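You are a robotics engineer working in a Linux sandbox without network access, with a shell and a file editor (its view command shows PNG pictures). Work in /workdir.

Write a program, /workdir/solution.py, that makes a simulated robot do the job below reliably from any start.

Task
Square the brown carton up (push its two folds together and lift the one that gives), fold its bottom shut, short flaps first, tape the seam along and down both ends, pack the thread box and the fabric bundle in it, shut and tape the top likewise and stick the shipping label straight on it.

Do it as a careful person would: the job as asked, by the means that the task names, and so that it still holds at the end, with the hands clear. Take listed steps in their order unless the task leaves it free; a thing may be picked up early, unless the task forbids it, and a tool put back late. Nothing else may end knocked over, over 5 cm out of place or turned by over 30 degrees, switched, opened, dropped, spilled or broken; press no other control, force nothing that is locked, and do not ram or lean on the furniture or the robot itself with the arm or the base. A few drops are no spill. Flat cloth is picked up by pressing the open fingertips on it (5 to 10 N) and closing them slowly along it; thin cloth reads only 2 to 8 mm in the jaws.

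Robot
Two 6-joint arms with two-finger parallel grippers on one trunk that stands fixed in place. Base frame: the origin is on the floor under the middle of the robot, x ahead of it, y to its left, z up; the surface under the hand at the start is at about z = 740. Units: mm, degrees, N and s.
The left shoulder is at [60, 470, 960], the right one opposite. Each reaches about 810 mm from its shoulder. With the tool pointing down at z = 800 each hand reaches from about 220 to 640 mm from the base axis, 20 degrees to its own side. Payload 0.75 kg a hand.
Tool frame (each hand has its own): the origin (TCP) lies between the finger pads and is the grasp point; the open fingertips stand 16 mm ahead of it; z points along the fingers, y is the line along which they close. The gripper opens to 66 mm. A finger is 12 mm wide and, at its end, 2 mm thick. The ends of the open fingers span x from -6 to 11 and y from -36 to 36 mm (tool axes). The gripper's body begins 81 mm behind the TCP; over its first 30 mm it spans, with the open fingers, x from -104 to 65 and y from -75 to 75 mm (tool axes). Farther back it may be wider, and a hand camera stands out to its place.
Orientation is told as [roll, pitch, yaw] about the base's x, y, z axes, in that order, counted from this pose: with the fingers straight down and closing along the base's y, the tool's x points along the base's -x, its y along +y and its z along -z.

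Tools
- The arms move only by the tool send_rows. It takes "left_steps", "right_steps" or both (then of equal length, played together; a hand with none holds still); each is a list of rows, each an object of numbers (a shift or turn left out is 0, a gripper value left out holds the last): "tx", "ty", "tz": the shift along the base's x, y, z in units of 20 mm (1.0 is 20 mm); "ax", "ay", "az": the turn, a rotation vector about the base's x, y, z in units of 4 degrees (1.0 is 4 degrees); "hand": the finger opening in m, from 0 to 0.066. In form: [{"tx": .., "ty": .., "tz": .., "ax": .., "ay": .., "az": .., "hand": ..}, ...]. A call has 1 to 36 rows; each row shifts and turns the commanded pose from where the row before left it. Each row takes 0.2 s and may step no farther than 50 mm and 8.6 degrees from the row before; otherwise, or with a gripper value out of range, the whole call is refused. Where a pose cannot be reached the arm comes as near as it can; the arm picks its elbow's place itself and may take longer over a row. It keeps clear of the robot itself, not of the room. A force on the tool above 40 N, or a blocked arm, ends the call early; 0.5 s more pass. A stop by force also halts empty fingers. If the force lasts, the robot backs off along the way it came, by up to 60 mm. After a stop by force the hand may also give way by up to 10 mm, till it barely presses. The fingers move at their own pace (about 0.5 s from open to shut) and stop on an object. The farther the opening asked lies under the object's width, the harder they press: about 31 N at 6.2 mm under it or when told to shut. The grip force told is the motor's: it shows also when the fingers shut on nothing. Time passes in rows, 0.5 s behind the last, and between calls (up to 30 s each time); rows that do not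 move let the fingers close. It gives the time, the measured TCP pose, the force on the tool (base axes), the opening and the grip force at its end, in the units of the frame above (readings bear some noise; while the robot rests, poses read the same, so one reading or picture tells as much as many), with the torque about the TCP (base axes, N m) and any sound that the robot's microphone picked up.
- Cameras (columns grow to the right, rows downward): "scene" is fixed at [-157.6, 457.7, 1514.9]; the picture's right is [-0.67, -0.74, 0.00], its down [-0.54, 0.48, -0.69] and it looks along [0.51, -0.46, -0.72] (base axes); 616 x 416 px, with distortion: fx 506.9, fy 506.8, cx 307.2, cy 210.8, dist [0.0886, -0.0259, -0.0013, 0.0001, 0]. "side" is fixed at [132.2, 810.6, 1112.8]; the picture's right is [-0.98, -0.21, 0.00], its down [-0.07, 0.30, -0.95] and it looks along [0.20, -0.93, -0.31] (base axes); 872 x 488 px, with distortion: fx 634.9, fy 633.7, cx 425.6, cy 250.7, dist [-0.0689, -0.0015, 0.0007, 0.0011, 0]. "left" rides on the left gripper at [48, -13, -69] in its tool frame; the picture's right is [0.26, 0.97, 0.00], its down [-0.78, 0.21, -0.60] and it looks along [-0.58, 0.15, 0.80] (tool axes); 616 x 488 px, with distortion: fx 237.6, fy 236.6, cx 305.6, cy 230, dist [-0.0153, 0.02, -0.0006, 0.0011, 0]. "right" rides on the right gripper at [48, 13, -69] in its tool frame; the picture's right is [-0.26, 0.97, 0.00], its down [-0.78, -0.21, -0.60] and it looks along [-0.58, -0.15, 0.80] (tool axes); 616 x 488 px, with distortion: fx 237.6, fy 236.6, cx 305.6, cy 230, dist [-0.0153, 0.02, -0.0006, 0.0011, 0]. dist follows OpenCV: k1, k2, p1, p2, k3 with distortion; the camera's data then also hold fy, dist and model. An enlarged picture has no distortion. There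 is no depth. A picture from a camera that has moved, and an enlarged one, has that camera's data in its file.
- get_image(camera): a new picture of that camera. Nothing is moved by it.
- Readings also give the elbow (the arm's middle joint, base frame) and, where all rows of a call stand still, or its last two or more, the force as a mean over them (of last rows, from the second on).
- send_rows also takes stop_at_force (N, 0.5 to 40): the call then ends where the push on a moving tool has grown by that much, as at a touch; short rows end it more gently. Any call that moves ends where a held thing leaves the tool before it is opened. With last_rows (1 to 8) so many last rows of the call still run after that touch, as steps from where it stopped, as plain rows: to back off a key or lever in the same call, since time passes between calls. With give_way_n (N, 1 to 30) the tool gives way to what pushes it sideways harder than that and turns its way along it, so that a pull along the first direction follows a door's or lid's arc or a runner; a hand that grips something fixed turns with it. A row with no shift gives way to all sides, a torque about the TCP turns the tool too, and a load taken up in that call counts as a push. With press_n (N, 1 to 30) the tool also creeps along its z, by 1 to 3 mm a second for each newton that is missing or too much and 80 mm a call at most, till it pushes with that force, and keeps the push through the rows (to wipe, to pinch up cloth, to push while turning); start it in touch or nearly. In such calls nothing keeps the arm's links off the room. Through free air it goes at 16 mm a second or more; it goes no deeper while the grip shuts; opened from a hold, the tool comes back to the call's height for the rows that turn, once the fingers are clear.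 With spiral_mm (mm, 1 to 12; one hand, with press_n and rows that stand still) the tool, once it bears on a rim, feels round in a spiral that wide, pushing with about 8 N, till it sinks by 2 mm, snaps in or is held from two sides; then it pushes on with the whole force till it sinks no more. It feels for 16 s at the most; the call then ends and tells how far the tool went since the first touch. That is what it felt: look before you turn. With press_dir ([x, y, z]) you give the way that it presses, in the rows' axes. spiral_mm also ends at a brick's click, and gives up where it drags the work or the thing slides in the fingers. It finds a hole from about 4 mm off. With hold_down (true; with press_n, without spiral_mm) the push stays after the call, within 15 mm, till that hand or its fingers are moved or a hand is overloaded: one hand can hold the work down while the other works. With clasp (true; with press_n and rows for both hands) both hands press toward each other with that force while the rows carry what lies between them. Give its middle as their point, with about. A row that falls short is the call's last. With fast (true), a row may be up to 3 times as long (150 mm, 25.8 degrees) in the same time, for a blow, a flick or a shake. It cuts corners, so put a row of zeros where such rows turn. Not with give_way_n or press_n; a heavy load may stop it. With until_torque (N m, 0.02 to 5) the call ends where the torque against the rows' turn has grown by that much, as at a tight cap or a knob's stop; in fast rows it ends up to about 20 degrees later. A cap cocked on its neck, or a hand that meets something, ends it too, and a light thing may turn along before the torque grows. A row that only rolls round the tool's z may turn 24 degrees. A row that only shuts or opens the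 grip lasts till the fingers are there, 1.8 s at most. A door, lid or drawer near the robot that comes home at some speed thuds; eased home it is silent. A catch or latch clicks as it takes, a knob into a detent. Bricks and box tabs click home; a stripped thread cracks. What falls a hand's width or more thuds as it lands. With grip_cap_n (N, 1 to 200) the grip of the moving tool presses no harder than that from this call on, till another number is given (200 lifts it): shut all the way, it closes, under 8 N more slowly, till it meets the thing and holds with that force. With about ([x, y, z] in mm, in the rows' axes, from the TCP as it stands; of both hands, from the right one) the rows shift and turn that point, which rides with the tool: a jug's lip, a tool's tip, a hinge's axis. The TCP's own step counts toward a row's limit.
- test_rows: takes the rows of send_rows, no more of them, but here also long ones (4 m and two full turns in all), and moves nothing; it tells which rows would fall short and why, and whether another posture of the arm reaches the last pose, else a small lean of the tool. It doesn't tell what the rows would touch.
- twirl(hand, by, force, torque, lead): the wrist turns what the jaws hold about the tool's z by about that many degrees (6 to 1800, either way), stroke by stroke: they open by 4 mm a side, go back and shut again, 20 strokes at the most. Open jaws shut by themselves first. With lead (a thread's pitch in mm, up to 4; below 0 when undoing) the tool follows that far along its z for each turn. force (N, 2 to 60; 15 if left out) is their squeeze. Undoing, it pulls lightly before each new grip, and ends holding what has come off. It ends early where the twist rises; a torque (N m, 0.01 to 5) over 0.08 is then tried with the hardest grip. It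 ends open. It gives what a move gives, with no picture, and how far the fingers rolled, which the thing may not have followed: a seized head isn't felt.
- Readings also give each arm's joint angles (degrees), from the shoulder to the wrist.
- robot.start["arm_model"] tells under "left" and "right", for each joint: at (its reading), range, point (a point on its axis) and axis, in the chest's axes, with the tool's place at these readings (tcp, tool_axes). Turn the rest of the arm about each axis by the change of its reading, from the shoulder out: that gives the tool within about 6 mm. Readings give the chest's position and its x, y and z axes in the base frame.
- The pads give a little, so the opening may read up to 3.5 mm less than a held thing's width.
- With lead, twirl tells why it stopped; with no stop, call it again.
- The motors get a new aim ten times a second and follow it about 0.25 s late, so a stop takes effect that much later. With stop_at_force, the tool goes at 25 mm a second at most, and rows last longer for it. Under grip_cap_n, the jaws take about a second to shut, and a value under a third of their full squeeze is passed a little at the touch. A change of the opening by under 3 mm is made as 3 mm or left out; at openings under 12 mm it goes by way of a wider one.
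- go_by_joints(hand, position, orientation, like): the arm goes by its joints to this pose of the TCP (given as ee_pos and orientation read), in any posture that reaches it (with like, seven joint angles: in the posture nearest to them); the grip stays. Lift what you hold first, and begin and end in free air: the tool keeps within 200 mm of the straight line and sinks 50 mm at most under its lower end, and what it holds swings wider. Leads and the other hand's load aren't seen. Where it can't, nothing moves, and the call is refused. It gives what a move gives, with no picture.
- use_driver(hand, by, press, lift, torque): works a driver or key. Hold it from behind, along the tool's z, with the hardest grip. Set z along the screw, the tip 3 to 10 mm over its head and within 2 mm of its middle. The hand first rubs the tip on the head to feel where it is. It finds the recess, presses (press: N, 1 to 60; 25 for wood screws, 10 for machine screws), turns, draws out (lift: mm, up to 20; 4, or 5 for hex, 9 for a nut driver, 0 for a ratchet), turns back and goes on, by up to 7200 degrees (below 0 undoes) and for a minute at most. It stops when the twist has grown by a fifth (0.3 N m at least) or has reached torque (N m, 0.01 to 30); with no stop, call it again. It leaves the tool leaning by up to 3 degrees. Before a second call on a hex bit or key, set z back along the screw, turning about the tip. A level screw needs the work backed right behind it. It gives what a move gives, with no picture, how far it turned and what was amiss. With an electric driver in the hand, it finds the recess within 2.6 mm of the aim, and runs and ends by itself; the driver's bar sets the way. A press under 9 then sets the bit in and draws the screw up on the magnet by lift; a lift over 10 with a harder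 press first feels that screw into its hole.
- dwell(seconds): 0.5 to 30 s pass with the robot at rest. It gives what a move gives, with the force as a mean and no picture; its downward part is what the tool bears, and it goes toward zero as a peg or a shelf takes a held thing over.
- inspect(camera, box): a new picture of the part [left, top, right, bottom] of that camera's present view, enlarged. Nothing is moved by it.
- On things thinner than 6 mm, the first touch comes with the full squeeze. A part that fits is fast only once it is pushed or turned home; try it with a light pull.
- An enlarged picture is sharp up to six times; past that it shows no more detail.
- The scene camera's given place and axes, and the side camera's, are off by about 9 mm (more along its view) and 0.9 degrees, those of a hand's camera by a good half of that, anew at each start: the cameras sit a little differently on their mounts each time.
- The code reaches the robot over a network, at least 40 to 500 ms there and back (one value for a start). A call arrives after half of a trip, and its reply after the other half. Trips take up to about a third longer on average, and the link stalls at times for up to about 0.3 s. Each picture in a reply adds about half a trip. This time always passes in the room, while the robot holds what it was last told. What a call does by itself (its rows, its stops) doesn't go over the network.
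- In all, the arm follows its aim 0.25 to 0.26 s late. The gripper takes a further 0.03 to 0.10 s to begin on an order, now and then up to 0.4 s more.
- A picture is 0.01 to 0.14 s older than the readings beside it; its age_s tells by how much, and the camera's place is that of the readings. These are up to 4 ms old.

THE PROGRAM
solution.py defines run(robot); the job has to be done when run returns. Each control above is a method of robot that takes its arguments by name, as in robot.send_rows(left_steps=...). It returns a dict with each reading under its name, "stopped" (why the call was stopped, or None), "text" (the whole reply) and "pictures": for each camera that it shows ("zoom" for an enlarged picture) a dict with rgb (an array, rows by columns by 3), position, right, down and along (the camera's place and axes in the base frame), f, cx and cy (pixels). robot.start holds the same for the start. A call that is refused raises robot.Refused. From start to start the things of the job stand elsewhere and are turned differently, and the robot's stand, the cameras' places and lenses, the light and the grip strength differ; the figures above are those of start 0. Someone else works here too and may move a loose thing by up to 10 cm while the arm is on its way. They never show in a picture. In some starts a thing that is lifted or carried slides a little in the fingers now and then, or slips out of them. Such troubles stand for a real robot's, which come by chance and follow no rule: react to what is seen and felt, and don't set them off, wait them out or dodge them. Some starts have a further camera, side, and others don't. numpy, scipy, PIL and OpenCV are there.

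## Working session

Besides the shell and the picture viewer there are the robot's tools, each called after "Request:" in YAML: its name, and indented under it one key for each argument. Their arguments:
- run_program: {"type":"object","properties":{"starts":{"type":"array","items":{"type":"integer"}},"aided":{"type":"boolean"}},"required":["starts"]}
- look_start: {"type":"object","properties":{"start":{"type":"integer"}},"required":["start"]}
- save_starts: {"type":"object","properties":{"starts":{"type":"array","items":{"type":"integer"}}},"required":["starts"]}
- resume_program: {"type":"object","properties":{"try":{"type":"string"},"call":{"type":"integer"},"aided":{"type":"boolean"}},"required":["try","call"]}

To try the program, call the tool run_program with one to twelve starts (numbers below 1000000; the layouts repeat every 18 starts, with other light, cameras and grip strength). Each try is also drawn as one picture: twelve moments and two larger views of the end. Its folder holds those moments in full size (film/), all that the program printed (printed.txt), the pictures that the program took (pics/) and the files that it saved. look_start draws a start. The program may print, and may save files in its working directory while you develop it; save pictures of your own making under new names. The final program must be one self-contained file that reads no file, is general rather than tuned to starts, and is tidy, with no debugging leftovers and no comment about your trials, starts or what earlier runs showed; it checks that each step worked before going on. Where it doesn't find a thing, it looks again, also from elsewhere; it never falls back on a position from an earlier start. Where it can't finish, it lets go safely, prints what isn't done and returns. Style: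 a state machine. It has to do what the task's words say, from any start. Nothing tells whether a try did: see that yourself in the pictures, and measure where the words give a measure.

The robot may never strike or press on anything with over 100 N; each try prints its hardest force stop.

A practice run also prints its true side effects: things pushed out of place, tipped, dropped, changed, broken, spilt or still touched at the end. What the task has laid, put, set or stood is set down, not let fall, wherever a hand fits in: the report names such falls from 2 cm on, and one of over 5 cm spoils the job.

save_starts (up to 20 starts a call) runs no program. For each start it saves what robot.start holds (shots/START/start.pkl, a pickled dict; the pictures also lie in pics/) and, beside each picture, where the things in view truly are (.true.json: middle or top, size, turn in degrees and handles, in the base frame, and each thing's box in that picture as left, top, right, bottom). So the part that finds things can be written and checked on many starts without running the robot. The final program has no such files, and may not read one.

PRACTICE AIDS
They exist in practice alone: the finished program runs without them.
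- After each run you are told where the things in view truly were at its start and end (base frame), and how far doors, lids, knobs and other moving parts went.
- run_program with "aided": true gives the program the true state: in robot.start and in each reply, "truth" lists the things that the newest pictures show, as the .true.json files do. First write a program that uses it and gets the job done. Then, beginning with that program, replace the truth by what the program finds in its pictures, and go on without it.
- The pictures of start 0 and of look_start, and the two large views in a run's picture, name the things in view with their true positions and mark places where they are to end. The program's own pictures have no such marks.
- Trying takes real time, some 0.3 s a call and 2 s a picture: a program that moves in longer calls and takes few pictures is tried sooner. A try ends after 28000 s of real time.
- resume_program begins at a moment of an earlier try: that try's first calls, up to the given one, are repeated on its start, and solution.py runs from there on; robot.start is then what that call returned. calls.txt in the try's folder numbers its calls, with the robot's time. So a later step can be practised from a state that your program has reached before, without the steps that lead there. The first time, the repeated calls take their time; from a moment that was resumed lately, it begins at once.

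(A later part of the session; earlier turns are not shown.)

```bash
cd /workdir && cat src/a_geometry.py src/b_arms.py
```

```text
from itertools import product

import cv2
import numpy as np
from scipy.spatial.transform import Rotation

# ---------------------------------------------------------------- geometry

EX, EY, EZ = np.eye(3)
DOWN = np.diag([-1.0, 1.0, -1.0])  # tool axes with the fingers straight down
TABLE = 740.0
HANDS = ("left", "right")
SIDE = {"left": 1.0, "right": -1.0}


def vec(*v):
    return np.array(v, float)


def unit(v):
    return np.asarray(v, float) / np.linalg.norm(v)


def sin(degrees):
    return np.sin(np.radians(degrees))


def cos(degrees):
    return np.cos(np.radians(degrees))


def wrap(degrees, period=360.0):
    return (degrees + period / 2) % period - period / 2


def turn(v):
    """Rotation matrix of a rotation vector in degrees."""
    angle = np.linalg.norm(v)
    if angle < 1e-12:
        return np.eye(3)
    x, y, z = np.asarray(v, float) / angle
    k = np.array([[0, -z, y], [z, 0, -x], [-y, x, 0]])
    return np.eye(3) + sin(angle) * k + (1 - cos(angle)) * k @ k


def turn_of(matrix):
    """Rotation vector, in degrees, of a rotation matrix."""
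    return np.degrees(Rotation.from_matrix(matrix).as_rotvec())


def rx(a):
    return turn((a, 0, 0))


def ry(a):
    return turn((0, a, 0))


def rz(a):
    return turn((0, 0, a))


def axes(z, x=None, y=None):
    """Axes with the given z, and x or y as near to the given one as can be."""
    z = unit(z)
    if x is None:
        x = np.cross(y, z)
    x = unit(x - z * (z @ x))
    return np.column_stack([x, np.cross(z, x), z])


def heading(v):
    return float(np.degrees(np.arctan2(v[1], v[0])))


class Pose:
    """A place p and axes R; `a @ b` is pose b, given in a, seen from outside a.

    A hand's pose may also hold the push that it is to give there: a force and its moment about p.
    """

    def __init__(self, p=(0, 0, 0), R=None, push=(0, 0, 0, 0, 0, 0)):
        self.p = np.array(p, float)
        self.R = np.eye(3) if R is None else np.array(R, float)
        self.push = np.array(push, float)

    def __matmul__(self, other):
        return Pose(self.p + self.R @ other.p, self.R @ other.R)

    def __call__(self, points):
        return self.p + np.asarray(points, float) @ self.R.T

    def inv(self):
        return Pose(-self.R.T @ self.p, self.R.T)

    def shifted(self, v):
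        return Pose(self.p + v, self.R, self.push)

    def pushing(self, force, point=None):
        lever = np.zeros(3) if point is None else point - self.p
        return Pose(self.p, self.R, np.r_[force, np.cross(lever, force)])

    def turned(self, v, about=None):
        about = self.p if about is None else about
        return Pose(about + turn(v) @ (self.p - about), turn(v) @ self.R)

    def toward(self, other, share):
        spin = turn(share * turn_of(other.R @ self.R.T))
        return Pose(self.p + share * (other.p - self.p), spin @ self.R, self.push + share * (other.push - self.push))

    def gap(self, other):
        """Distance and angle to another pose."""
        return np.linalg.norm(other.p - self.p), np.linalg.norm(turn_of(other.R @ self.R.T))

    @property
    def yaw(self):
        return heading(self.R[:, 0])


def flat_pose(x, y, yaw, z=TABLE):
    return Pose((x, y, z), rz(yaw))


def block(low, high):
    """The eight corners of a box."""
    return np.array([(x, y, z) for x in (low[0], high[0]) for y in (low[1], high[1])
                     for z in (low[2], high[2])], float)


def drum(x, y, radius, bottom, top, sides=20):
    """Corners of a prism that stands for an upright cylinder."""
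    a = np.arange(sides) * 360.0 / sides
    return np.array([(x + radius * cos(b), y + radius * sin(b), z) for b in a for z in (bottom, top)])
# ---------------------------------------------------------------- arms

TIP = 16.0        # fingertips ahead of the TCP
WIDE = 66.0       # widest opening
FOREARM, WRIST = 300.0, 199.7
UPPER_ARM = vec(60, 0, 300)
LINK_TO_TOOL = np.array([[0, 0, 1.0], [0, 1, 0], [-1, 0, 0]])
STIFFNESS = vec(145, 210, 430, 55, 60, 22)  # N m per radian
JOINT_RANGE = np.array([[-175, 175], [-104, 70], [2, 178], [-175, 175], [-105, 126], [-175, 175.0]])

HAND_OUTLINE = np.vstack([block(*part) for part in (
    ((-28, -75, -106), (25, 75, -84)), ((-25, -28, -210), (25, 28, -150)), ((-104, -22, -128), (-62, 22, -81)),
    ((44, -22, -84), (65, 22, -64)), ((-14, -60, -45), (18, 60, -45)), ((-5, -36, 0), (5, 36, TIP)))])
CLUTTER = TABLE + 80  # all that lies about is lower than this


class Trouble(Exception):
    """A step did not come out as it should."""


def shoulder(hand):
    return vec(60, 470 * SIDE[hand], 960)


def links(hand, q):
    """Axes of the upper arm, the forearm and the hand at the joint angles q."""
    s = -SIDE[hand]
    upper = rz(s * q[0]) @ ry(q[1])
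    fore = upper @ ry(q[2] - 90)
    return upper, fore, fore @ rx(s * q[3]) @ ry(q[4]) @ rx(s * q[5])


def forward(hand, q):
    """Tool pose at the joint angles q."""
    upper, fore, link = links(hand, q)
    p = shoulder(hand) + upper @ UPPER_ARM + fore[:, 0] * FOREARM + link[:, 0] * WRIST
    return Pose(p, link @ LINK_TO_TOOL)


def inverse(hand, pose):
    """Joint angles for a tool pose (elbow up, wrist bent forward), or None out of reach."""
    s = -SIDE[hand]
    link = pose.R @ LINK_TO_TOOL.T
    wrist = pose.p - WRIST * link[:, 0] - shoulder(hand)
    out, span, upper = np.hypot(*wrist[:2]), np.linalg.norm(wrist), np.linalg.norm(UPPER_ARM)
    bend = (upper ** 2 + span ** 2 - FOREARM ** 2) / (2 * upper * span)
    if abs(bend) > 1:
        return None
    rise = np.degrees(np.arctan2(wrist[2], out) + np.arccos(bend))
    lean = 90 - rise - np.degrees(np.arctan2(UPPER_ARM[0], UPPER_ARM[2]))
    pitch = -heading((out - upper * cos(rise), wrist[2] - upper * sin(rise)))
    m = (rz(heading(wrist)) @ ry(pitch)).T @ link
    return vec(s * heading(wrist), lean, pitch - lean + 90, s * heading((-m[2, 0], m[1, 0])),
               np.degrees(np.arccos(np.clip(m[0, 0], -1, 1))), s * heading((m[0, 2], m[0, 1])))


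def ease(hand, pose):
    """Degrees to spare at the tightest joint, a stretched arm and a straight wrist included."""
    q = inverse(hand, pose)
    if q is None:
        return -90.0
    return float(min((q - JOINT_RANGE[:, 0]).min(), (JOINT_RANGE[:, 1] - q).min(), q[4] - 8, q[2] - 18))


def slack(hand, q, trend):
    """By how much the soft joints must be told beyond q: their sag, and their friction along the trend."""
    upper, fore, link = links(hand, np.r_[0, q[1:]])
    load = (upper @ UPPER_ARM)[0] / 300 + 0.55 * fore[0, 0] + 0.15 * link[0, 0]
    sag = vec(0, -1.32 * load, -0.3 * fore[0, 0], 0, 0, 0)
    return sag + 0.9 * trend * vec(0.17, 0.42 + 0.67 * abs(load), 0.42, 0.24, 0.28, 0.17)


def strain(hand, q, push):
    """By how much the joints must be told beyond q for the tool to give a push."""
    s = -SIDE[hand]
    upper, fore, link = links(hand, q)
    from_wrist = WRIST * link[:, 0]
    from_elbow = from_wrist + FOREARM * fore[:, 0]
    levers = [from_elbow + upper @ UPPER_ARM] * 2 + [from_elbow] + [from_wrist] * 3
    hinges = [s * EZ, upper[:, 1], upper[:, 1], s * fore[:, 0], (fore @ rx(s * q[3]))[:, 1], s * link[:, 0]]
    torques = np.sum(hinges * (np.cross(levers, push[:3]) + push[3:]), axis=1) / 1000
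    return np.degrees(torques / STIFFNESS)


def tool(point, R, at=(0, 0, TIP)):
    """The tool pose with axes R that has its own point `at` (the fingertips' middle) at `point`."""
    return Pose(np.asarray(point, float) - R @ np.asarray(at, float), R)


def leaning(toward, angle, camera):
    """Tool axes, fingers down, with the wrist leaning toward one side and the camera on another."""
    return axes(-unit(toward) * sin(angle) - EZ * cos(angle), x=camera)


def line(start, goal, count):
    return [start.toward(goal, (i + 1) / count) for i in range(count)]


def rows_for(start, goal, step=25.0, spin=6.0):
    distance, angle = start.gap(goal)
    return int(np.ceil(max(distance / step, angle / spin, np.linalg.norm((goal.push - start.push)[:3]) / 2.5)))


def sweep(hand, start, goal):
    """The poses from start to goal with the joints turning evenly; None if either is out of reach."""
    a, b = inverse(hand, start), inverse(hand, goal)
    if a is None or b is None:
        return None
    probe = [forward(hand, a + (b - a) * i / 12) for i in range(13)]
    gaps = np.array([p.gap(q) for p, q in zip(probe, probe[1:])]).max(0) * 12
    count = 1 + int(max(gaps[0] / 38, gaps[1] / 7.5))
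    return [forward(hand, a + (b - a) * (i + 1) / count) for i in range(count)]


class Drive:
    """Turns the poses wanted of one hand into the poses that it has to be told."""

    def __init__(self, hand, pose):
        self.hand = hand
        self.weight, self.weight_at = 0.0, np.zeros(3)
        self.restart(pose)

    def restart(self, pose):
        self.told, self.bias, self.give = pose, Pose(), Pose()
        self.q, self.trend = inverse(self.hand, pose), np.zeros(6)

    def follow(self, pose):
        q = inverse(self.hand, pose)
        if q is not None:
            strained = q + strain(self.hand, q, pose.push + pose.pushing(self.weight * EZ, pose(self.weight_at)).push)
            change = wrap(strained - (strained if self.q is None else self.q))
            moved = np.abs(change) > 0.2
            self.trend = np.where(moved, np.sign(change), self.trend)
            self.q = strained - np.where(moved, 0, change)
            told = strained + slack(self.hand, q, self.trend)
            self.give = pose.inv() @ forward(self.hand, told)
        led = pose @ self.give
        return Pose(led.p + self.bias.p, led.R @ self.bias.R)

    def learn(self, pose):
        """The hand, free of touch, has come to this pose for what it was told."""
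        self.q, self.bias = None, Pose()
        plain = self.follow(pose)
        self.bias = Pose(self.told.p - plain.p, plain.R.T @ self.told.R)


class Arms:
    """Moves both arms; keeps the newest readings (at) and the poses last wanted (aim)."""

    def __init__(self, robot):
        self.robot = robot
        self.at, self.force, self.opening, self.joints = {}, {}, {}, {}
        self.sounds = []
        self.obstacle = Pose(), np.zeros(3)  # the carton: its place on the table, and how far it reaches from there
        self.read(robot.start)
        self.aim = dict(self.at)
        self.drives = {h: Drive(h, self.at[h]) for h in HANDS}
        for h, drive in self.drives.items():
            drive.told = drive.follow(self.at[h])

    def read(self, reply):
        self.reply = reply
        self.sounds += str(reply.get("heard") or "").replace(",", " ").split()
        for hand in HANDS:
            angles = Rotation.from_euler("xyz", reply[hand + "_orientation"], degrees=True)
            self.at[hand] = Pose(reply[hand + "_ee_pos"], angles.as_matrix() @ DOWN)
            self.force[hand] = vec(*reply[hand + "_ft_force"])
            self.opening[hand] = reply[hand + "_grip_width"]
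            self.joints[hand] = np.delete(reply[hand + "_joint angles"], 2)

    def tip(self, hand):
        return self.at[hand]((0, 0, TIP))

    def lead(self, hand):
        """How far the wanted place lies from the one that is read."""
        return self.aim[hand].p - self.at[hand].p

    def carry(self, hand, weight, at=(0, 0, 0)):
        """From now on the hand bears this weight at this point of its own."""
        self.drives[hand].weight, self.drives[hand].weight_at = weight, np.asarray(at, float)

    def play(self, paths, grips=None, **options):
        """Runs a row or more for each pose of the paths. Returns whether all rows ran."""
        grips = grips or {}
        rows = {h: [] for h in paths}
        longest = max(map(len, paths.values()))
        for poses in zip(*(path + path[-1:] * (longest - len(path)) for path in paths.values())):
            legs = {h: (self.drives[h].told, self.drives[h].follow(p)) for h, p in zip(paths, poses)}
            parts = 1 + int(max(max(d / 49, a / 8.4) for d, a in (a.gap(b) for a, b in legs.values())))
            for h, (before, after) in legs.items():
                step = np.r_[(after.p - before.p) / 20, turn_of(after.R @ before.R.T) / 4] / parts
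                row = dict(zip(("tx", "ty", "tz", "ax", "ay", "az"), step.tolist()))
                if h in grips:
                    row["hand"] = float(np.clip(grips[h], 0, WIDE)) / 1000
                rows[h] += [row] * parts
                self.drives[h].told = after
        self.aim.update({h: path[-1] for h, path in paths.items()})
        for first in range(0, len(next(iter(rows.values()))), 36):
            self.read(self.robot.send_rows(**{h + "_steps": r[first:first + 36] for h, r in rows.items()}, **options))
            if self.reply["stopped"] or any("out of reach" in key for key in self.reply):
                self.aim = dict(self.at)
                for h in HANDS:
                    self.drives[h].restart(self.at[h])
                if "left the tool" in (self.reply["stopped"] or ""):
                    raise Trouble("a thing slipped out of the fingers")
                return False
        return True

    def move(self, goals, step=25.0, spin=6.0, rows=1, grips=None, **options):
        """Takes the hands together, on straight lines, through their poses (one or a list each)."""
        goals = {h: g if isinstance(g, list) else [g] for h, g in goals.items()}
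        paths = {h: [self.aim[h]] for h in goals}
        for leg in zip(*goals.values()):
            count = max(rows, *(rows_for(paths[h][-1], goal, step, spin) for h, goal in zip(goals, leg)))
            for h, goal in zip(goals, leg):
                paths[h] += line(paths[h][-1], goal, count)
        return self.play({h: p[1:] for h, p in paths.items()}, grips, **options)

    def shift(self, shifts, **options):
        return self.move({h: self.aim[h].shifted(v) for h, v in shifts.items()}, **options)

    def grip(self, grips, rows=4, **options):
        return self.move({h: self.aim[h] for h in grips}, rows=rows, grips=grips, **options)

    def swing(self, goals, grips=None):
        """Takes the hands through free air with their joints turning evenly."""
        paths = {h: sweep(h, self.aim[h], goal) for h, goal in goals.items()}
        return self.play(paths, grips) if all(paths.values()) else self.move(goals, grips=grips)

    def clearance(self, poses):
        """How near a hand comes, at these poses, to the carton or to what lies about."""
        points = np.vstack([pose(HAND_OUTLINE) for pose in poses])
        place, reach = self.obstacle
        outside = np.maximum(np.abs(place.inv()(points)) - reach, 0)
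        return min(np.linalg.norm(outside, axis=1).min(), points[:, 2].min() - CLUTTER)

    def route(self, hand, goal, margin):
        """A way to the goal: straight up, across and straight down, no higher than it has to be."""
        start, best = Pose(self.aim[hand].p, self.aim[hand].R), None
        for up, down in sorted(product(range(0, 201, 40), repeat=2), key=sum):
            high, over = start.shifted(up * EZ), goal.shifted(down * EZ)
            across = sweep(hand, high, over)
            if across and min(ease(hand, high) if up else 1, ease(hand, over) if down else 1) > 0:
                room = self.clearance([high] + across)
                if best is None or room > best[0] + 2:
                    best = room, line(start, high, up // 20) + across + [over] + line(over, goal, down // 20)
                if room > margin:
                    break
        if best is None:
            raise Trouble("the %s hand cannot get there" % hand)
        return best[1]

    def travel(self, goals, grips=None, margin=20.0):
        """Takes the hands to free places, clear of the carton, and settles them there."""
        for _ in range(3):
            if self.play({h: self.route(h, goal, margin) for h, goal in goals.items()}, grips):
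                return self.settle(goals)
            self.shift({h: 25 * EZ for h in goals})
            self.settle(goals)
        raise Trouble("the way is blocked")

    def settle(self, hands, within=3.0):
        """In free air: learns what is left of the joints' give and corrects for it."""
        goals = {h: self.aim[h] for h in hands}
        for _ in range(2):
            off = {h: g for h, g in goals.items() if max(g.gap(self.at[h]) * vec(1, 2.5)) > within}
            for h in off:
                self.drives[h].learn(self.at[h])
                self.aim[h] = self.at[h]
            if not off or not self.move(off, rows=2, step=12):
                return

    def trim(self, hand, direction, within=3.0):
        """In touch with something: corrects what the hand lacks along a direction in which it is free."""
        for _ in range(2):
            lack = self.lead(hand) @ direction
            if abs(lack) < within:
                return
            self.drives[hand].bias.p += np.clip(lack, -15, 15) * direction
            self.move({hand: self.aim[hand]}, rows=2)
```

```bash
cd /workdir && cat src/c_things.py src/d_view.py src/f_open.py
```

```text
# ---------------------------------------------------------------- the things of the job

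CARD = 3.5                      # thickness of the carton's board
HALF = vec(105, 75)             # half the inner length and width
HEIGHT = 101.0                  # of the walls
FLAP = 76.0
# A standing carton's frame has its origin level with the upper hinges, x along the seam and away from the robot.
# Each upper flap: its turn about z, the hinge's distance and height, half its length.
FLAPS = {"left": (0, 75, 0, 102), "right": (180, 75, 0, 102), "far": (-90, 105, -4, 72), "near": (90, 105, -4, 72)}


def flap(name, angle):
    """A flap's frame: x along its hinge, y out through it, z to its edge. It is upright at 0 and shut at 90."""
    spin, out, height, _ = FLAPS[name]
    return Pose(R=rz(spin)) @ Pose((0, out, height), rx(angle))


# The tape gun's frame has its origin in its middle, x along the handle to the nose and z up as it lies.
ROLLER = vec(141.5, -50.5, 0)
ROLLER_RADIUS = 12.0
GUN_WEIGHT, GUN_BALANCE = 4.0, vec(20, 0, 0)
NOSE_DOWN = np.array([[0, 1.0, 0], [0, 0, -1], [-1, 0, 0]])  # its axes, upright over the seam, in the carton's frame
def vantage(target, azimuth, elevation, distance):
    """The tool pose from which a hand's camera sees the target just over the fingertips."""
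    back = rz(azimuth) @ (cos(elevation), 0, sin(elevation))
    R = axes(-back, x=rz(azimuth) @ (sin(elevation), 0, -cos(elevation))) @ ry(17)
    return Pose(target + distance * back - R @ (48, 0, -69), R)
# ---------------------------------------------------------------- squaring the carton up

LEFT_FOLD = HALF[0] + 2.0  # the flat carton's edges, in its lying frame
RIGHT_FOLD = -HALF[0] - 2 * HALF[1] - 2.0


def right_corner(wall):
    """Where the right fold is, in the lying frame, with the short walls raised by this angle."""
    return vec(0, -HALF[0] - 2 * HALF[1] * cos(wall), CARD + 2 * HALF[1] * sin(wall))


def opening_place(job):
    """Where the flat carton has room for the hands at both folds."""
    return flat_pose(np.clip(job.eyes.label().p[0] - 112, 372, 430), 18, 0)


def blocker(lean, gap=0.0):
    """The open left fingertips on the table at the left fold."""
    return tool((0, LEFT_FOLD + gap, 0), leaning(EY, lean, -EY), (6, 0, TIP))


def place_flat(job):
    """Drags the flat carton under both hands' fingertips to where there is room to open it."""
    arms = job.arms
    lying, wall = job.eyes.tube()
    goal = opening_place(job)
    if wall > 8:
        return square_up
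    if max(lying.gap(goal) / vec(14, 7)) < 1:
        return snap_open
    middle = Pose((0, -HALF[1], 0))

    def finger(hand, pose, height=0.0, push=0.0):
        spot = (pose @ middle)((0, 115 * SIDE[hand], 9 + height))
        return tool(spot, leaning(vec(-0.5, SIDE[hand], 0), 16, -EX)).pushing(-push * EZ)

    start, end = lying @ middle, goal @ middle
    way = [Pose(start.toward(end, min(1, 2 * s)).p, start.toward(end, s).R) @ middle.inv() for s in np.linspace(0, 1, 9)]
    arms.travel({h: finger(h, lying, 25) for h in HANDS}, grips=dict.fromkeys(HANDS, 0))
    job.must(arms.move({h: [finger(h, lying), finger(h, lying, push=5)] for h in HANDS}, step=9), "met something over the carton")
    job.note("pressed")
    job.must(arms.move({h: [finger(h, pose, push=5) for pose in way] for h in HANDS}, step=12), "could not drag the carton")
    job.note("dragged")
    arms.move({h: [finger(h, goal), finger(h, goal, 40)] for h in HANDS})
    return place_flat


def snap_open(job):
    """Pushes the two folds together and lifts the right one until the walls rise."""
    arms = job.arms
    lying, _ = job.eyes.tube()
    across = lying.R[:, 1]

    def pusher(spot, gap=0.0):
        return lying @ tool(spot - (0, 2 + gap, CARD), leaning(-EY, 3, EY), (6, 0, TIP))

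    def pressed(pose, push, down=3.0):
        return pose.pushing(push * across - down * EZ)

    outside = {"left": lying @ blocker(18, 14), "right": pusher(right_corner(0), 14)}
    arms.travel({h: p.shifted(22 * EZ) for h, p in outside.items()}, grips=dict.fromkeys(HANDS, 56))
    job.must(arms.move({h: [p, pressed(p, 0)] for h, p in outside.items()}, step=8), "met something beside the carton")
    job.note("down")
    left, right = lying @ blocker(18), pusher(right_corner(0))
    job.must(arms.move({"left": [pressed(left, 0), pressed(left, -7)], "right": [pressed(right, 0), pressed(right, 7)]}, step=5),
             "could not reach the folds")
    job.note("in")
    lying = lying.shifted(-(arms.lead("right") @ across) * across)
    left = left.shifted(-(arms.lead("left") @ across) * across)
    stations = ((0, 16, 0), (5, 16, -3), (9, 19, -4), (9, 21, -5), (16, 18, -3), (25, 12, 0))
    job.must(arms.move({"left": [pressed(left, -0.6 * push, 4) for _, push, _ in stations],
                        "right": [pressed(pusher(right_corner(a)), push, down) for a, push, down in stations]}, rows=4),
             "the folds do not give")
    job.note("snap")

    def lifted(wall, push):
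        return pressed(pusher(right_corner(wall) - 4 * EZ), push, 0)

    job.must(arms.move({"left": pressed(left, -5, 4), "right": lifted(30, 7)}), "the walls do not rise")
    job.must(arms.move({"right": [lifted(a, 6) for a in range(35, 71, 5)]}, step=14), "the walls do not rise")
    job.note("70")
    arms.move({"right": [lifted(a, 0).shifted(-10 * across) for a in range(60, 14, -9)]}, step=22)
    arms.shift({"left": 10 * across + 50 * EZ, "right": -12 * across + 60 * EZ})
    return square_up


def square_up(job):
    """Bends the walls far past upright, so that they spring back to square."""
    arms = job.arms
    lying, first = job.eyes.tube()
    if first > 85:
        return stand_tube
    if first < 8:
        return place_flat

    def slid(wall):
        """The carton goes to the right as it narrows, which makes room for the left hand."""
        room = np.clip(lying.p[1] + 80, 0, 2 * HALF[1] * (cos(first) - cos(min(wall, 75))))
        return lying @ Pose((0, -room * (first < 70), 0))

    def corner(wall, push=0.0, down=0.0):
        """The open right hand astride the upper right corner, one fingertip on the top."""
        reach = WIDE / cos(20) if wall < 70 else WIDE * (cos(20) + sin(20) * cos(wall) / sin(wall))
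        spot = right_corner(wall) + (0, reach - CARD * sin(wall), CARD)
        return (slid(wall) @ tool(spot, leaning(-EY, 20, -EX), (2, WIDE / 2, TIP))).pushing(lying.R @ (0, push, -down))

    def blocking(wall):
        return (slid(wall) @ blocker(np.clip(wall - 50, 18, 36))).pushing(lying.R @ (0, -np.clip(wall / 15, 1, 4), -1))

    beside = {"right": corner(first).shifted(lying.R @ (0, -20, 25))}
    if first < 70:
        beside["left"] = lying @ blocker(18, 14).shifted(22 * EZ)
    arms.travel(beside, grips={h: {"left": 56, "right": WIDE}[h] for h in beside})
    job.must(arms.move({h: p.shifted(-22 * EZ) for h, p in beside.items()}, step=8), "met something beside the carton")
    job.note("under")
    if first < 70:
        walls = np.linspace(first, 86, 15)
        way = [corner(a, np.interp(a, (20, 60), (1, 4)), np.interp(a, (75, 86), (0, 14))).shifted(np.interp(a, (70, 84), (10, 0)) * EZ)
               for a in walls]
        job.must(arms.move({"left": [blocking(a) for a in walls], "right": way}, step=12, spin=4), "the walls do not rise")
        job.note("86")
        arms.move({"left": [(slid(90) @ blocker(36, 15)).shifted(30 * EZ), (slid(90) @ blocker(25, 70)).shifted(150 * EZ)]})
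        job.note("left gone")
    else:
        job.must(arms.move({"right": [corner(first), corner(first, 0, 14)]}, step=8), "met something over the carton")
    job.must(arms.move({"right": [corner(a, 4, np.interp(a, (100, 135), (15, 9))) for a in range(90, 136, 5)]}, step=8),
             "the walls do not bend")
    job.robot.dwell(seconds=3)
    job.note("135")
    arms.move({"right": [corner(a, 0, 0).shifted(lying.R @ (0, -5, 8)) for a in range(130, 79, -10)]}, step=14)
    arms.shift({"right": lying.R @ (0, -40, 50)})
    return square_up


def stand_tube(job):
    """Stands the square tube up with its bottom flaps on top."""
    lying, _ = job.eyes.tube()
    goal = flat_pose(np.clip(lying.p[0] - 22, 345, 385), 0, 0)
    holds = side_flap_holds(HALF[0], 39, 30, 19)
    stand_up(job, lying.shifted((HALF[1] + CARD) * EZ), holds, HEIGHT / 2 + FLAP, HALF[1] + CARD, goal)
    return place_carton
```

```bash
cd /workdir && cat src/g_shut.py src/h_tape.py
```

```text
# ---------------------------------------------------------------- shutting an end

def work_place(height):
    """Where the standing carton is in easy reach of both hands and of the tape gun."""
    return flat_pose(410, -40, -25, height)


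def long_flap_pinch(hand, angle):
    """A hand's hold on the upper edge of the long flap on its side."""
    x, tilt = {"left": (-35, 35), "right": (20, 0)}[hand]
    upright = Pose((x, SIDE[hand] * (HALF[1] + CARD / 2), 57), axes((sin(tilt), 0, -cos(tilt)), x=-EX))
    return flap(hand, angle) @ flap(hand, 0).inv() @ upright


def place_carton(job):
    """Carries the open carton to the work place by its long flaps and bends them out of the way."""
    arms = job.arms
    box, angles = job.eyes.carton()
    splay = {"left": -10, "right": -14}
    holds = {h: long_flap_pinch(h, min(splay[h], angles[h])) for h in HANDS}
    astride = {h: box @ Pose(long_flap_pinch(h, angles[h]).p, holds[h].R) for h in HANDS}
    above = {h: p.shifted(60 * EZ) for h, p in astride.items()}
    arms.travel(above, grips=dict.fromkeys(HANDS, WIDE))
    job.note("above")
    job.must(arms.move({h: [astride[h], box @ holds[h]] for h in HANDS}, step=10), "met something at the long flaps")
    arms.grip(dict.fromkeys(HANDS, 0), rows=5)
    job.note("pinched")
    job.must(min(arms.opening.values()) > 1, "missed a long flap")
    goal = work_place(box.p[2])
    way = [box.toward(goal, s).shifted(12 * EZ) for s in np.linspace(0, 1, 8)] + [goal.shifted(-3 * EZ)]
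    job.must(arms.move({h: [p @ holds[h] for p in way] for h in HANDS}, step=14, spin=4), "could not carry the carton")
    job.note("carried")

    def bent(share):
        return {h: goal.shifted(-5 * EZ) @ long_flap_pinch(h, splay[h] + share * out) for h, out in (("left", -40), ("right", -56))}

    job.must(arms.move({h: [bent(s)[h] for s in np.linspace(0, 1, 11)] for h in HANDS}), "could not bend the flaps out")
    job.robot.dwell(seconds=1.5)
    job.note("bent")
    arms.move({h: [bent(s)[h] for s in (0.8, 0.6, 0.4, 0.3)] for h in HANDS})
    arms.grip(dict.fromkeys(HANDS, 50))
    arms.shift({h: -50 * arms.at[h].R[:, 2] + 20 * EZ for h in HANDS})
    return pack if job.end == "top" else fold_short_flaps


def short_flap_push(hand, angle):
    """Shut fingers on the outer face of a short flap: the left hand's on the near one, the right's on the far."""
    name, across, lean, roll = {"left": ("near", 5, (0.32, 0.09), 30), "right": ("far", 30, (-0.1, 0.53), -115)}[hand]
    spot = flap(name, angle)((0, CARD, 60)) + across * EY
    return tool(spot, axes((*lean, -1), x=rz(roll) @ EX), (2, 0, TIP))


def fold_short_flaps(job):
    """Bends both short flaps well past level, so that they stay nearly shut by themselves."""
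    arms = job.arms
    box, angles = job.eyes.carton()
    first = {"left": angles["near"] - 25, "right": angles["far"] - 25}
    deepest = 138 if job.end == "bottom" else 124
    outside = {h: box @ short_flap_push(h, first[h]) for h in HANDS}
    arms.travel({h: p.shifted(box.R @ (0, 40 * SIDE[h], 50)) for h, p in outside.items()}, grips=dict.fromkeys(HANDS, 0))
    job.note("above")
    job.must(arms.move(outside, step=14), "met something beside the short flaps")
    arms.move({h: [box @ short_flap_push(h, a) for a in np.linspace(first[h], deepest, 16)] for h in HANDS}, step=11)
    job.robot.dwell(seconds=3)
    job.note("deep")
    arms.move({h: [box @ short_flap_push(h, a) for a in (120, 100, 80, 60)] for h in HANDS}, step=14)
    arms.shift({h: -80 * arms.aim[h].R[:, 2] for h in HANDS})
    return fold_long_flaps


def fold_long_flaps(job):
    """The right hand holds the short flaps down until the left flap covers them; then the right flap follows."""
    arms = job.arms
    box, angles = job.eyes.carton()
    job.must(min(angles["near"], angles["far"]) > 55, "the short flaps did not stay down")
    tilt, covered = (80, 75) if job.end == "bottom" else (61, 63)

    def between(height):
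        return box @ tool((0, 13, height), leaning(-EY, 22, -EY))

    def edge(angle, back=0.0):
        return box @ flap("left", angle) @ Pose((-88 - back, CARD / 2, 52), axes((sin(tilt), 0, -cos(tilt)), x=EZ))

    def push(angle):
        return box @ tool(flap("right", angle)((-45, CARD, 52)), leaning(-EY, 22, -EY))

    def astride(angle):
        spot = flap("left", angle)((-55, CARD, 60 - angle / 8))
        return box @ tool(spot, leaning(-EX, 50, EX), (-4, -WIDE / 2, TIP))

    first = angles["left"]
    arms.travel({"right": between(105).shifted(box.R @ (0, -25, 0)), "left": edge(first, 70).shifted(70 * EZ)},
                grips=dict.fromkeys(HANDS, WIDE))
    job.must(arms.move({"right": between(40), "left": edge(first, 50)}, step=15), "met something over the flaps")
    arms.settle(HANDS)
    job.note("above")
    job.must(arms.move({"right": between(-24), "left": edge(first)}, step=7), "could not press the short flaps down")
    arms.grip({"left": 0})
    job.note("down")
    job.must(arms.opening["left"] > 1, "missed the left flap")
    job.must(arms.move({"left": [edge(a).shifted(-5 * EZ) for a in np.linspace(first, 55, 12)]}, step=6), "the left flap jams")
    job.note("B55")
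    arms.move({"right": [between(20).shifted(box.R @ (0, -20, 0)), between(115).shifted(box.R @ (0, -45, 0))]})
    beside = push(angles["right"]).shifted(box.R @ (0, -25, 0))
    arms.move({"left": [edge(a).shifted(-6 * EZ) for a in (60, covered)], "right": [beside.shifted(75 * EZ), beside.shifted(60 * EZ)]},
              step=15, grips={"right": 0})
    job.note("B75")
    job.must(arms.move({"right": beside}, step=15), "met something beside the right flap")
    way = [push(a).shifted(-2 * EZ) for a in np.linspace(angles["right"], 85, 12)] + [push(90).pushing(-8 * EZ)]
    job.must(arms.move({"right": way}, step=10), "the right flap jams")
    job.note("A90")
    arms.grip({"left": 20})
    arms.move({"left": edge(covered, 55).shifted(10 * EZ)}, step=10)
    job.note("left out")
    arms.move({"left": [astride(15).shifted(box.R @ (-80, 0, 30)), astride(15).shifted(25 * EZ)]}, step=15, grips={"left": WIDE})
    arms.settle(["left"])
    way = [astride(a) for a in range(15, 91, 15)] + [astride(90).pushing(-17 * EZ)]
    job.must(arms.move({"left": way}, step=8), "the left flap jams")
    arms.move({"right": push(90).shifted(box.R @ (0, -40, 70))})
    job.note("held")
    return take_gun
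# ---------------------------------------------------------------- taping

def gun_hold(pitch, tcp=(-48, -17, 5)):
    """The tool in the gun's frame: on the handle, with the camera toward the nose."""
    return Pose(tcp, ry(-pitch) @ DOWN @ rz(180))


def rollable(hand, pose, limit=171.0):
    """The pose, rolled just enough about the fingers for the wrist to reach it."""
    roll = inverse(hand, pose)[5]
    return pose @ Pose(R=rz(-SIDE[hand] * (np.clip(roll, -limit, limit) - roll)))


def rolling(hold, box, x, z, tilt, y=0.0, push=(0, 0)):
    """The hand's pose with the roller's middle x along the seam and z over the top, pushing along and up.

    Under load the gun twists a little about the fingers.
    """
    gun = box @ Pose((x, y, z + CARD), ry(tilt) @ NOSE_DOWN) @ Pose(-ROLLER)
    hand = gun @ hold
    force = box.R @ (push[0], 0, push[1])
    load = hand.pushing(force, gun(ROLLER)).push + hand.pushing(GUN_WEIGHT * EZ, gun(GUN_BALANCE)).push
    twist = np.clip(0.007 * load[3:] @ hand.R[:, 2], -6, 6)
    return (hand @ Pose(R=rz(twist))).pushing(force, gun(ROLLER))


def gun_aloft(job):
    """Two poses high over the gun's place: as it was picked up, and turned for the seam."""
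    high = rollable("right", job.gun_home @ gun_hold(5)).shifted(230 * EZ)
    return high, Pose(high.p + 40 * EZ, axes(-EZ, y=rolling(job.gun_hold, work_place(0), 0, 0, 0).R[:, 1]))


def take_gun(job):
    """Picks the tape gun up; in a light grip it tips, nose down, until its handle rests against the hand."""
    arms = job.arms
    job.box, _ = job.eyes.carton(["right"])
    lying = job.eyes.gun_lying()
    job.gun_home = job.gun_home or lying
    grip = rollable("right", lying @ gun_hold(5))
    arms.travel({"right": grip.shifted(70 * EZ)}, grips={"right": 56})
    job.note("pregrasp")
    job.must(arms.move({"right": grip}, step=9), "met something at the tape gun")
    arms.grip({"right": 0}, rows=7, grip_cap_n=12)
    job.note("gripped")
    job.must(arms.opening["right"] > 15, "missed the tape gun")
    arms.carry("right", GUN_WEIGHT, gun_hold(52).inv()(GUN_BALANCE))
    arms.shift({"right": 230 * EZ}, step=14)
    arms.grip({"right": 0}, grip_cap_n=200)
    job.note("up")
    job.gun_hold = job.eyes.gun_hold()
    return tape_seam


def tape_seam(job):
    """Rolls one strip up the far end, along the seam and down the near end, and cuts it off."""
    arms = job.arms
    box = job.box
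    end = HALF[0] + CARD + ROLLER_RADIUS
    flat = ROLLER_RADIUS
    holding = arms.aim["left"]

    def roll(*stations, step=5, counter=None):
        goals = {"right": [rolling(job.gun_hold, box, x, z, tilt, push=push) for x, z, tilt, *push in stations]}
        if counter is not None:
            goals["left"] = [holding.pushing(holding.push[:3] + box.R @ (counter, 0, 0))] * len(stations)
        job.must(arms.move(goals, step=step, spin=3), "the tape gun was stopped on the carton")

    def stick(x, z, tilt, name):
        """Presses on an end, harder and harder till the tape is heard; gives the push to go on with."""
        arms.sounds.clear()
        roll((x, z, tilt, 0, 0), step=4)
        for push in -np.sign(x) * vec(5, 6.5, 8, 9.5):
            roll((x, z, tilt, push, 0), counter=-0.6 * push)
            if "rip" in arms.sounds:
                return push - 1.5 * np.sign(x)
        raise Trouble("the tape did not stick to the %s end" % name)

    def along(*stations):
        arms.sounds.clear()
        roll(*stations, step=9)
        job.must("rip" in arms.sounds and "snap" not in arms.sounds, "the tape did not stick along the seam")

    arms.swing({"right": gun_aloft(job)[1]})
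    arms.swing({"right": rolling(job.gun_hold, box, end + 20, -10, -11, -150)})
    job.must(arms.move({"right": rolling(job.gun_hold, box, end + 14, -48, -13)}, step=15), "met something behind the carton")
    arms.settle(["right"])
    job.note("ready")
    job.gun_hold = job.eyes.gun_hold()
    force = stick(end, -48, -13, "far")
    job.note("on far")
    roll((end, -12, -15, force, 0), step=5)
    arms.trim("right", EZ)
    job.note("far top")
    roll((end + 4, -6, -15, 0, 0), (end + 4, 24, -15, 0, 0), step=10, counter=0)
    arms.settle(["right"])
    job.must(arms.lead("right")[2] < 8, "the tape gun hangs on the far edge")
    roll((98, 22, -15, 0, 0), step=10)
    arms.settle(["right"])
    job.note("over")
    roll((98, flat, -15, 0, -12))
    flat -= np.clip(arms.lead("right")[2], 0, 12)
    along((60, flat, -15, -1, -12.5), (10, flat, -15, -1, -12.5))
    job.note("mid")

    side = box @ tool((0, 56, CARD), leaning(EY, 50, EY))
    arms.move({"left": Pose(holding.p + box.R @ (-30, 20, 50), holding.R)}, step=12)
    arms.swing({"left": Pose(box((-80, 130, 80)), holding.toward(side, 0.5).R)})
    arms.swing({"left": side.shifted(box.R @ (0, 25, 45))})
    arms.move({"left": side.shifted(20 * EZ)})
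    arms.settle(["left"])
    holding = side.pushing(-17 * EZ)
    job.must(arms.move({"left": holding}, step=8), "could not hold the carton")
    job.note("side")

    along((-60, flat, -18, -1, -12.5), (-103, flat, -26, -1, -12))
    job.note("off")
    roll((-106, flat, -30, 0, 0), step=30)
    job.gun_hold = job.eyes.gun_hold()
    roll((-end - 10, 6, -45, 0, 0), (-end - 10, -13, -63, 0, 0), step=30)
    arms.settle(["right"])
    job.note("round")
    force = stick(-end, -13, -65, "near")
    job.note("edge")
    roll((-end, -50, -65, force, 0), step=5)
    arms.trim("right", EZ, 5)
    job.note("wall")
    arms.sounds.clear()
    for station in ((-end, -50, -55, 0, 0), (-end - 1, -52, -26, 0, 0), (-end, -56, -16, 1, 0), (-end - 25, -75, -10, 0, 0)):
        if "snap" not in arms.sounds:
            roll(station)
    job.note("cut")
    job.must("snap" in arms.sounds, "the tape is not cut")
    arms.move({"right": [rolling(job.gun_hold, box, -end - 35, -55, -35), rolling(job.gun_hold, box, -end - 25, 40, -25, -60)]}, step=15)
    arms.move({"right": rolling(job.gun_hold, box, -60, 50, -10, -190), "left": side.shifted(box.R @ (0, 50, 70))})
    return return_gun


def return_gun(job):
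    """Sets the gun's nose down where it lay and lowers its handle round that point."""
    arms = job.arms
    high, turned = gun_aloft(job)
    nose = job.gun_home((ROLLER[0] + ROLLER_RADIUS, 0, 0)) * (1, 1, 0) + (TABLE + 3) * EZ
    level = rollable("right", job.gun_home @ gun_hold(5, (-54, -18, 3)))

    def lowered(dip):
        return Pose(level.turned(job.gun_home.R @ (0, dip, 0), nose).p, level.R)

    arms.swing({"right": turned})
    arms.swing({"right": high})
    arms.move({"right": lowered(43).shifted(25 * EZ)})
    arms.settle(["right"])
    job.note("over")
    arms.move({"right": lowered(43)}, step=8, grips={"right": 0}, grip_cap_n=12)
    arms.carry("right", 1.5)
    job.must(arms.move({"right": [lowered(a) for a in range(40, -1, -4)]}, step=10), "could not lay the tape gun down")
    job.note("down")
    arms.carry("right", 0)
    arms.grip({"right": 50}, grip_cap_n=200)
    arms.shift({"right": -70 * level.R[:, 2] + 60 * EZ}, step=20)
    job.note("laid")
    return turn_over if job.end == "bottom" else take_label
```

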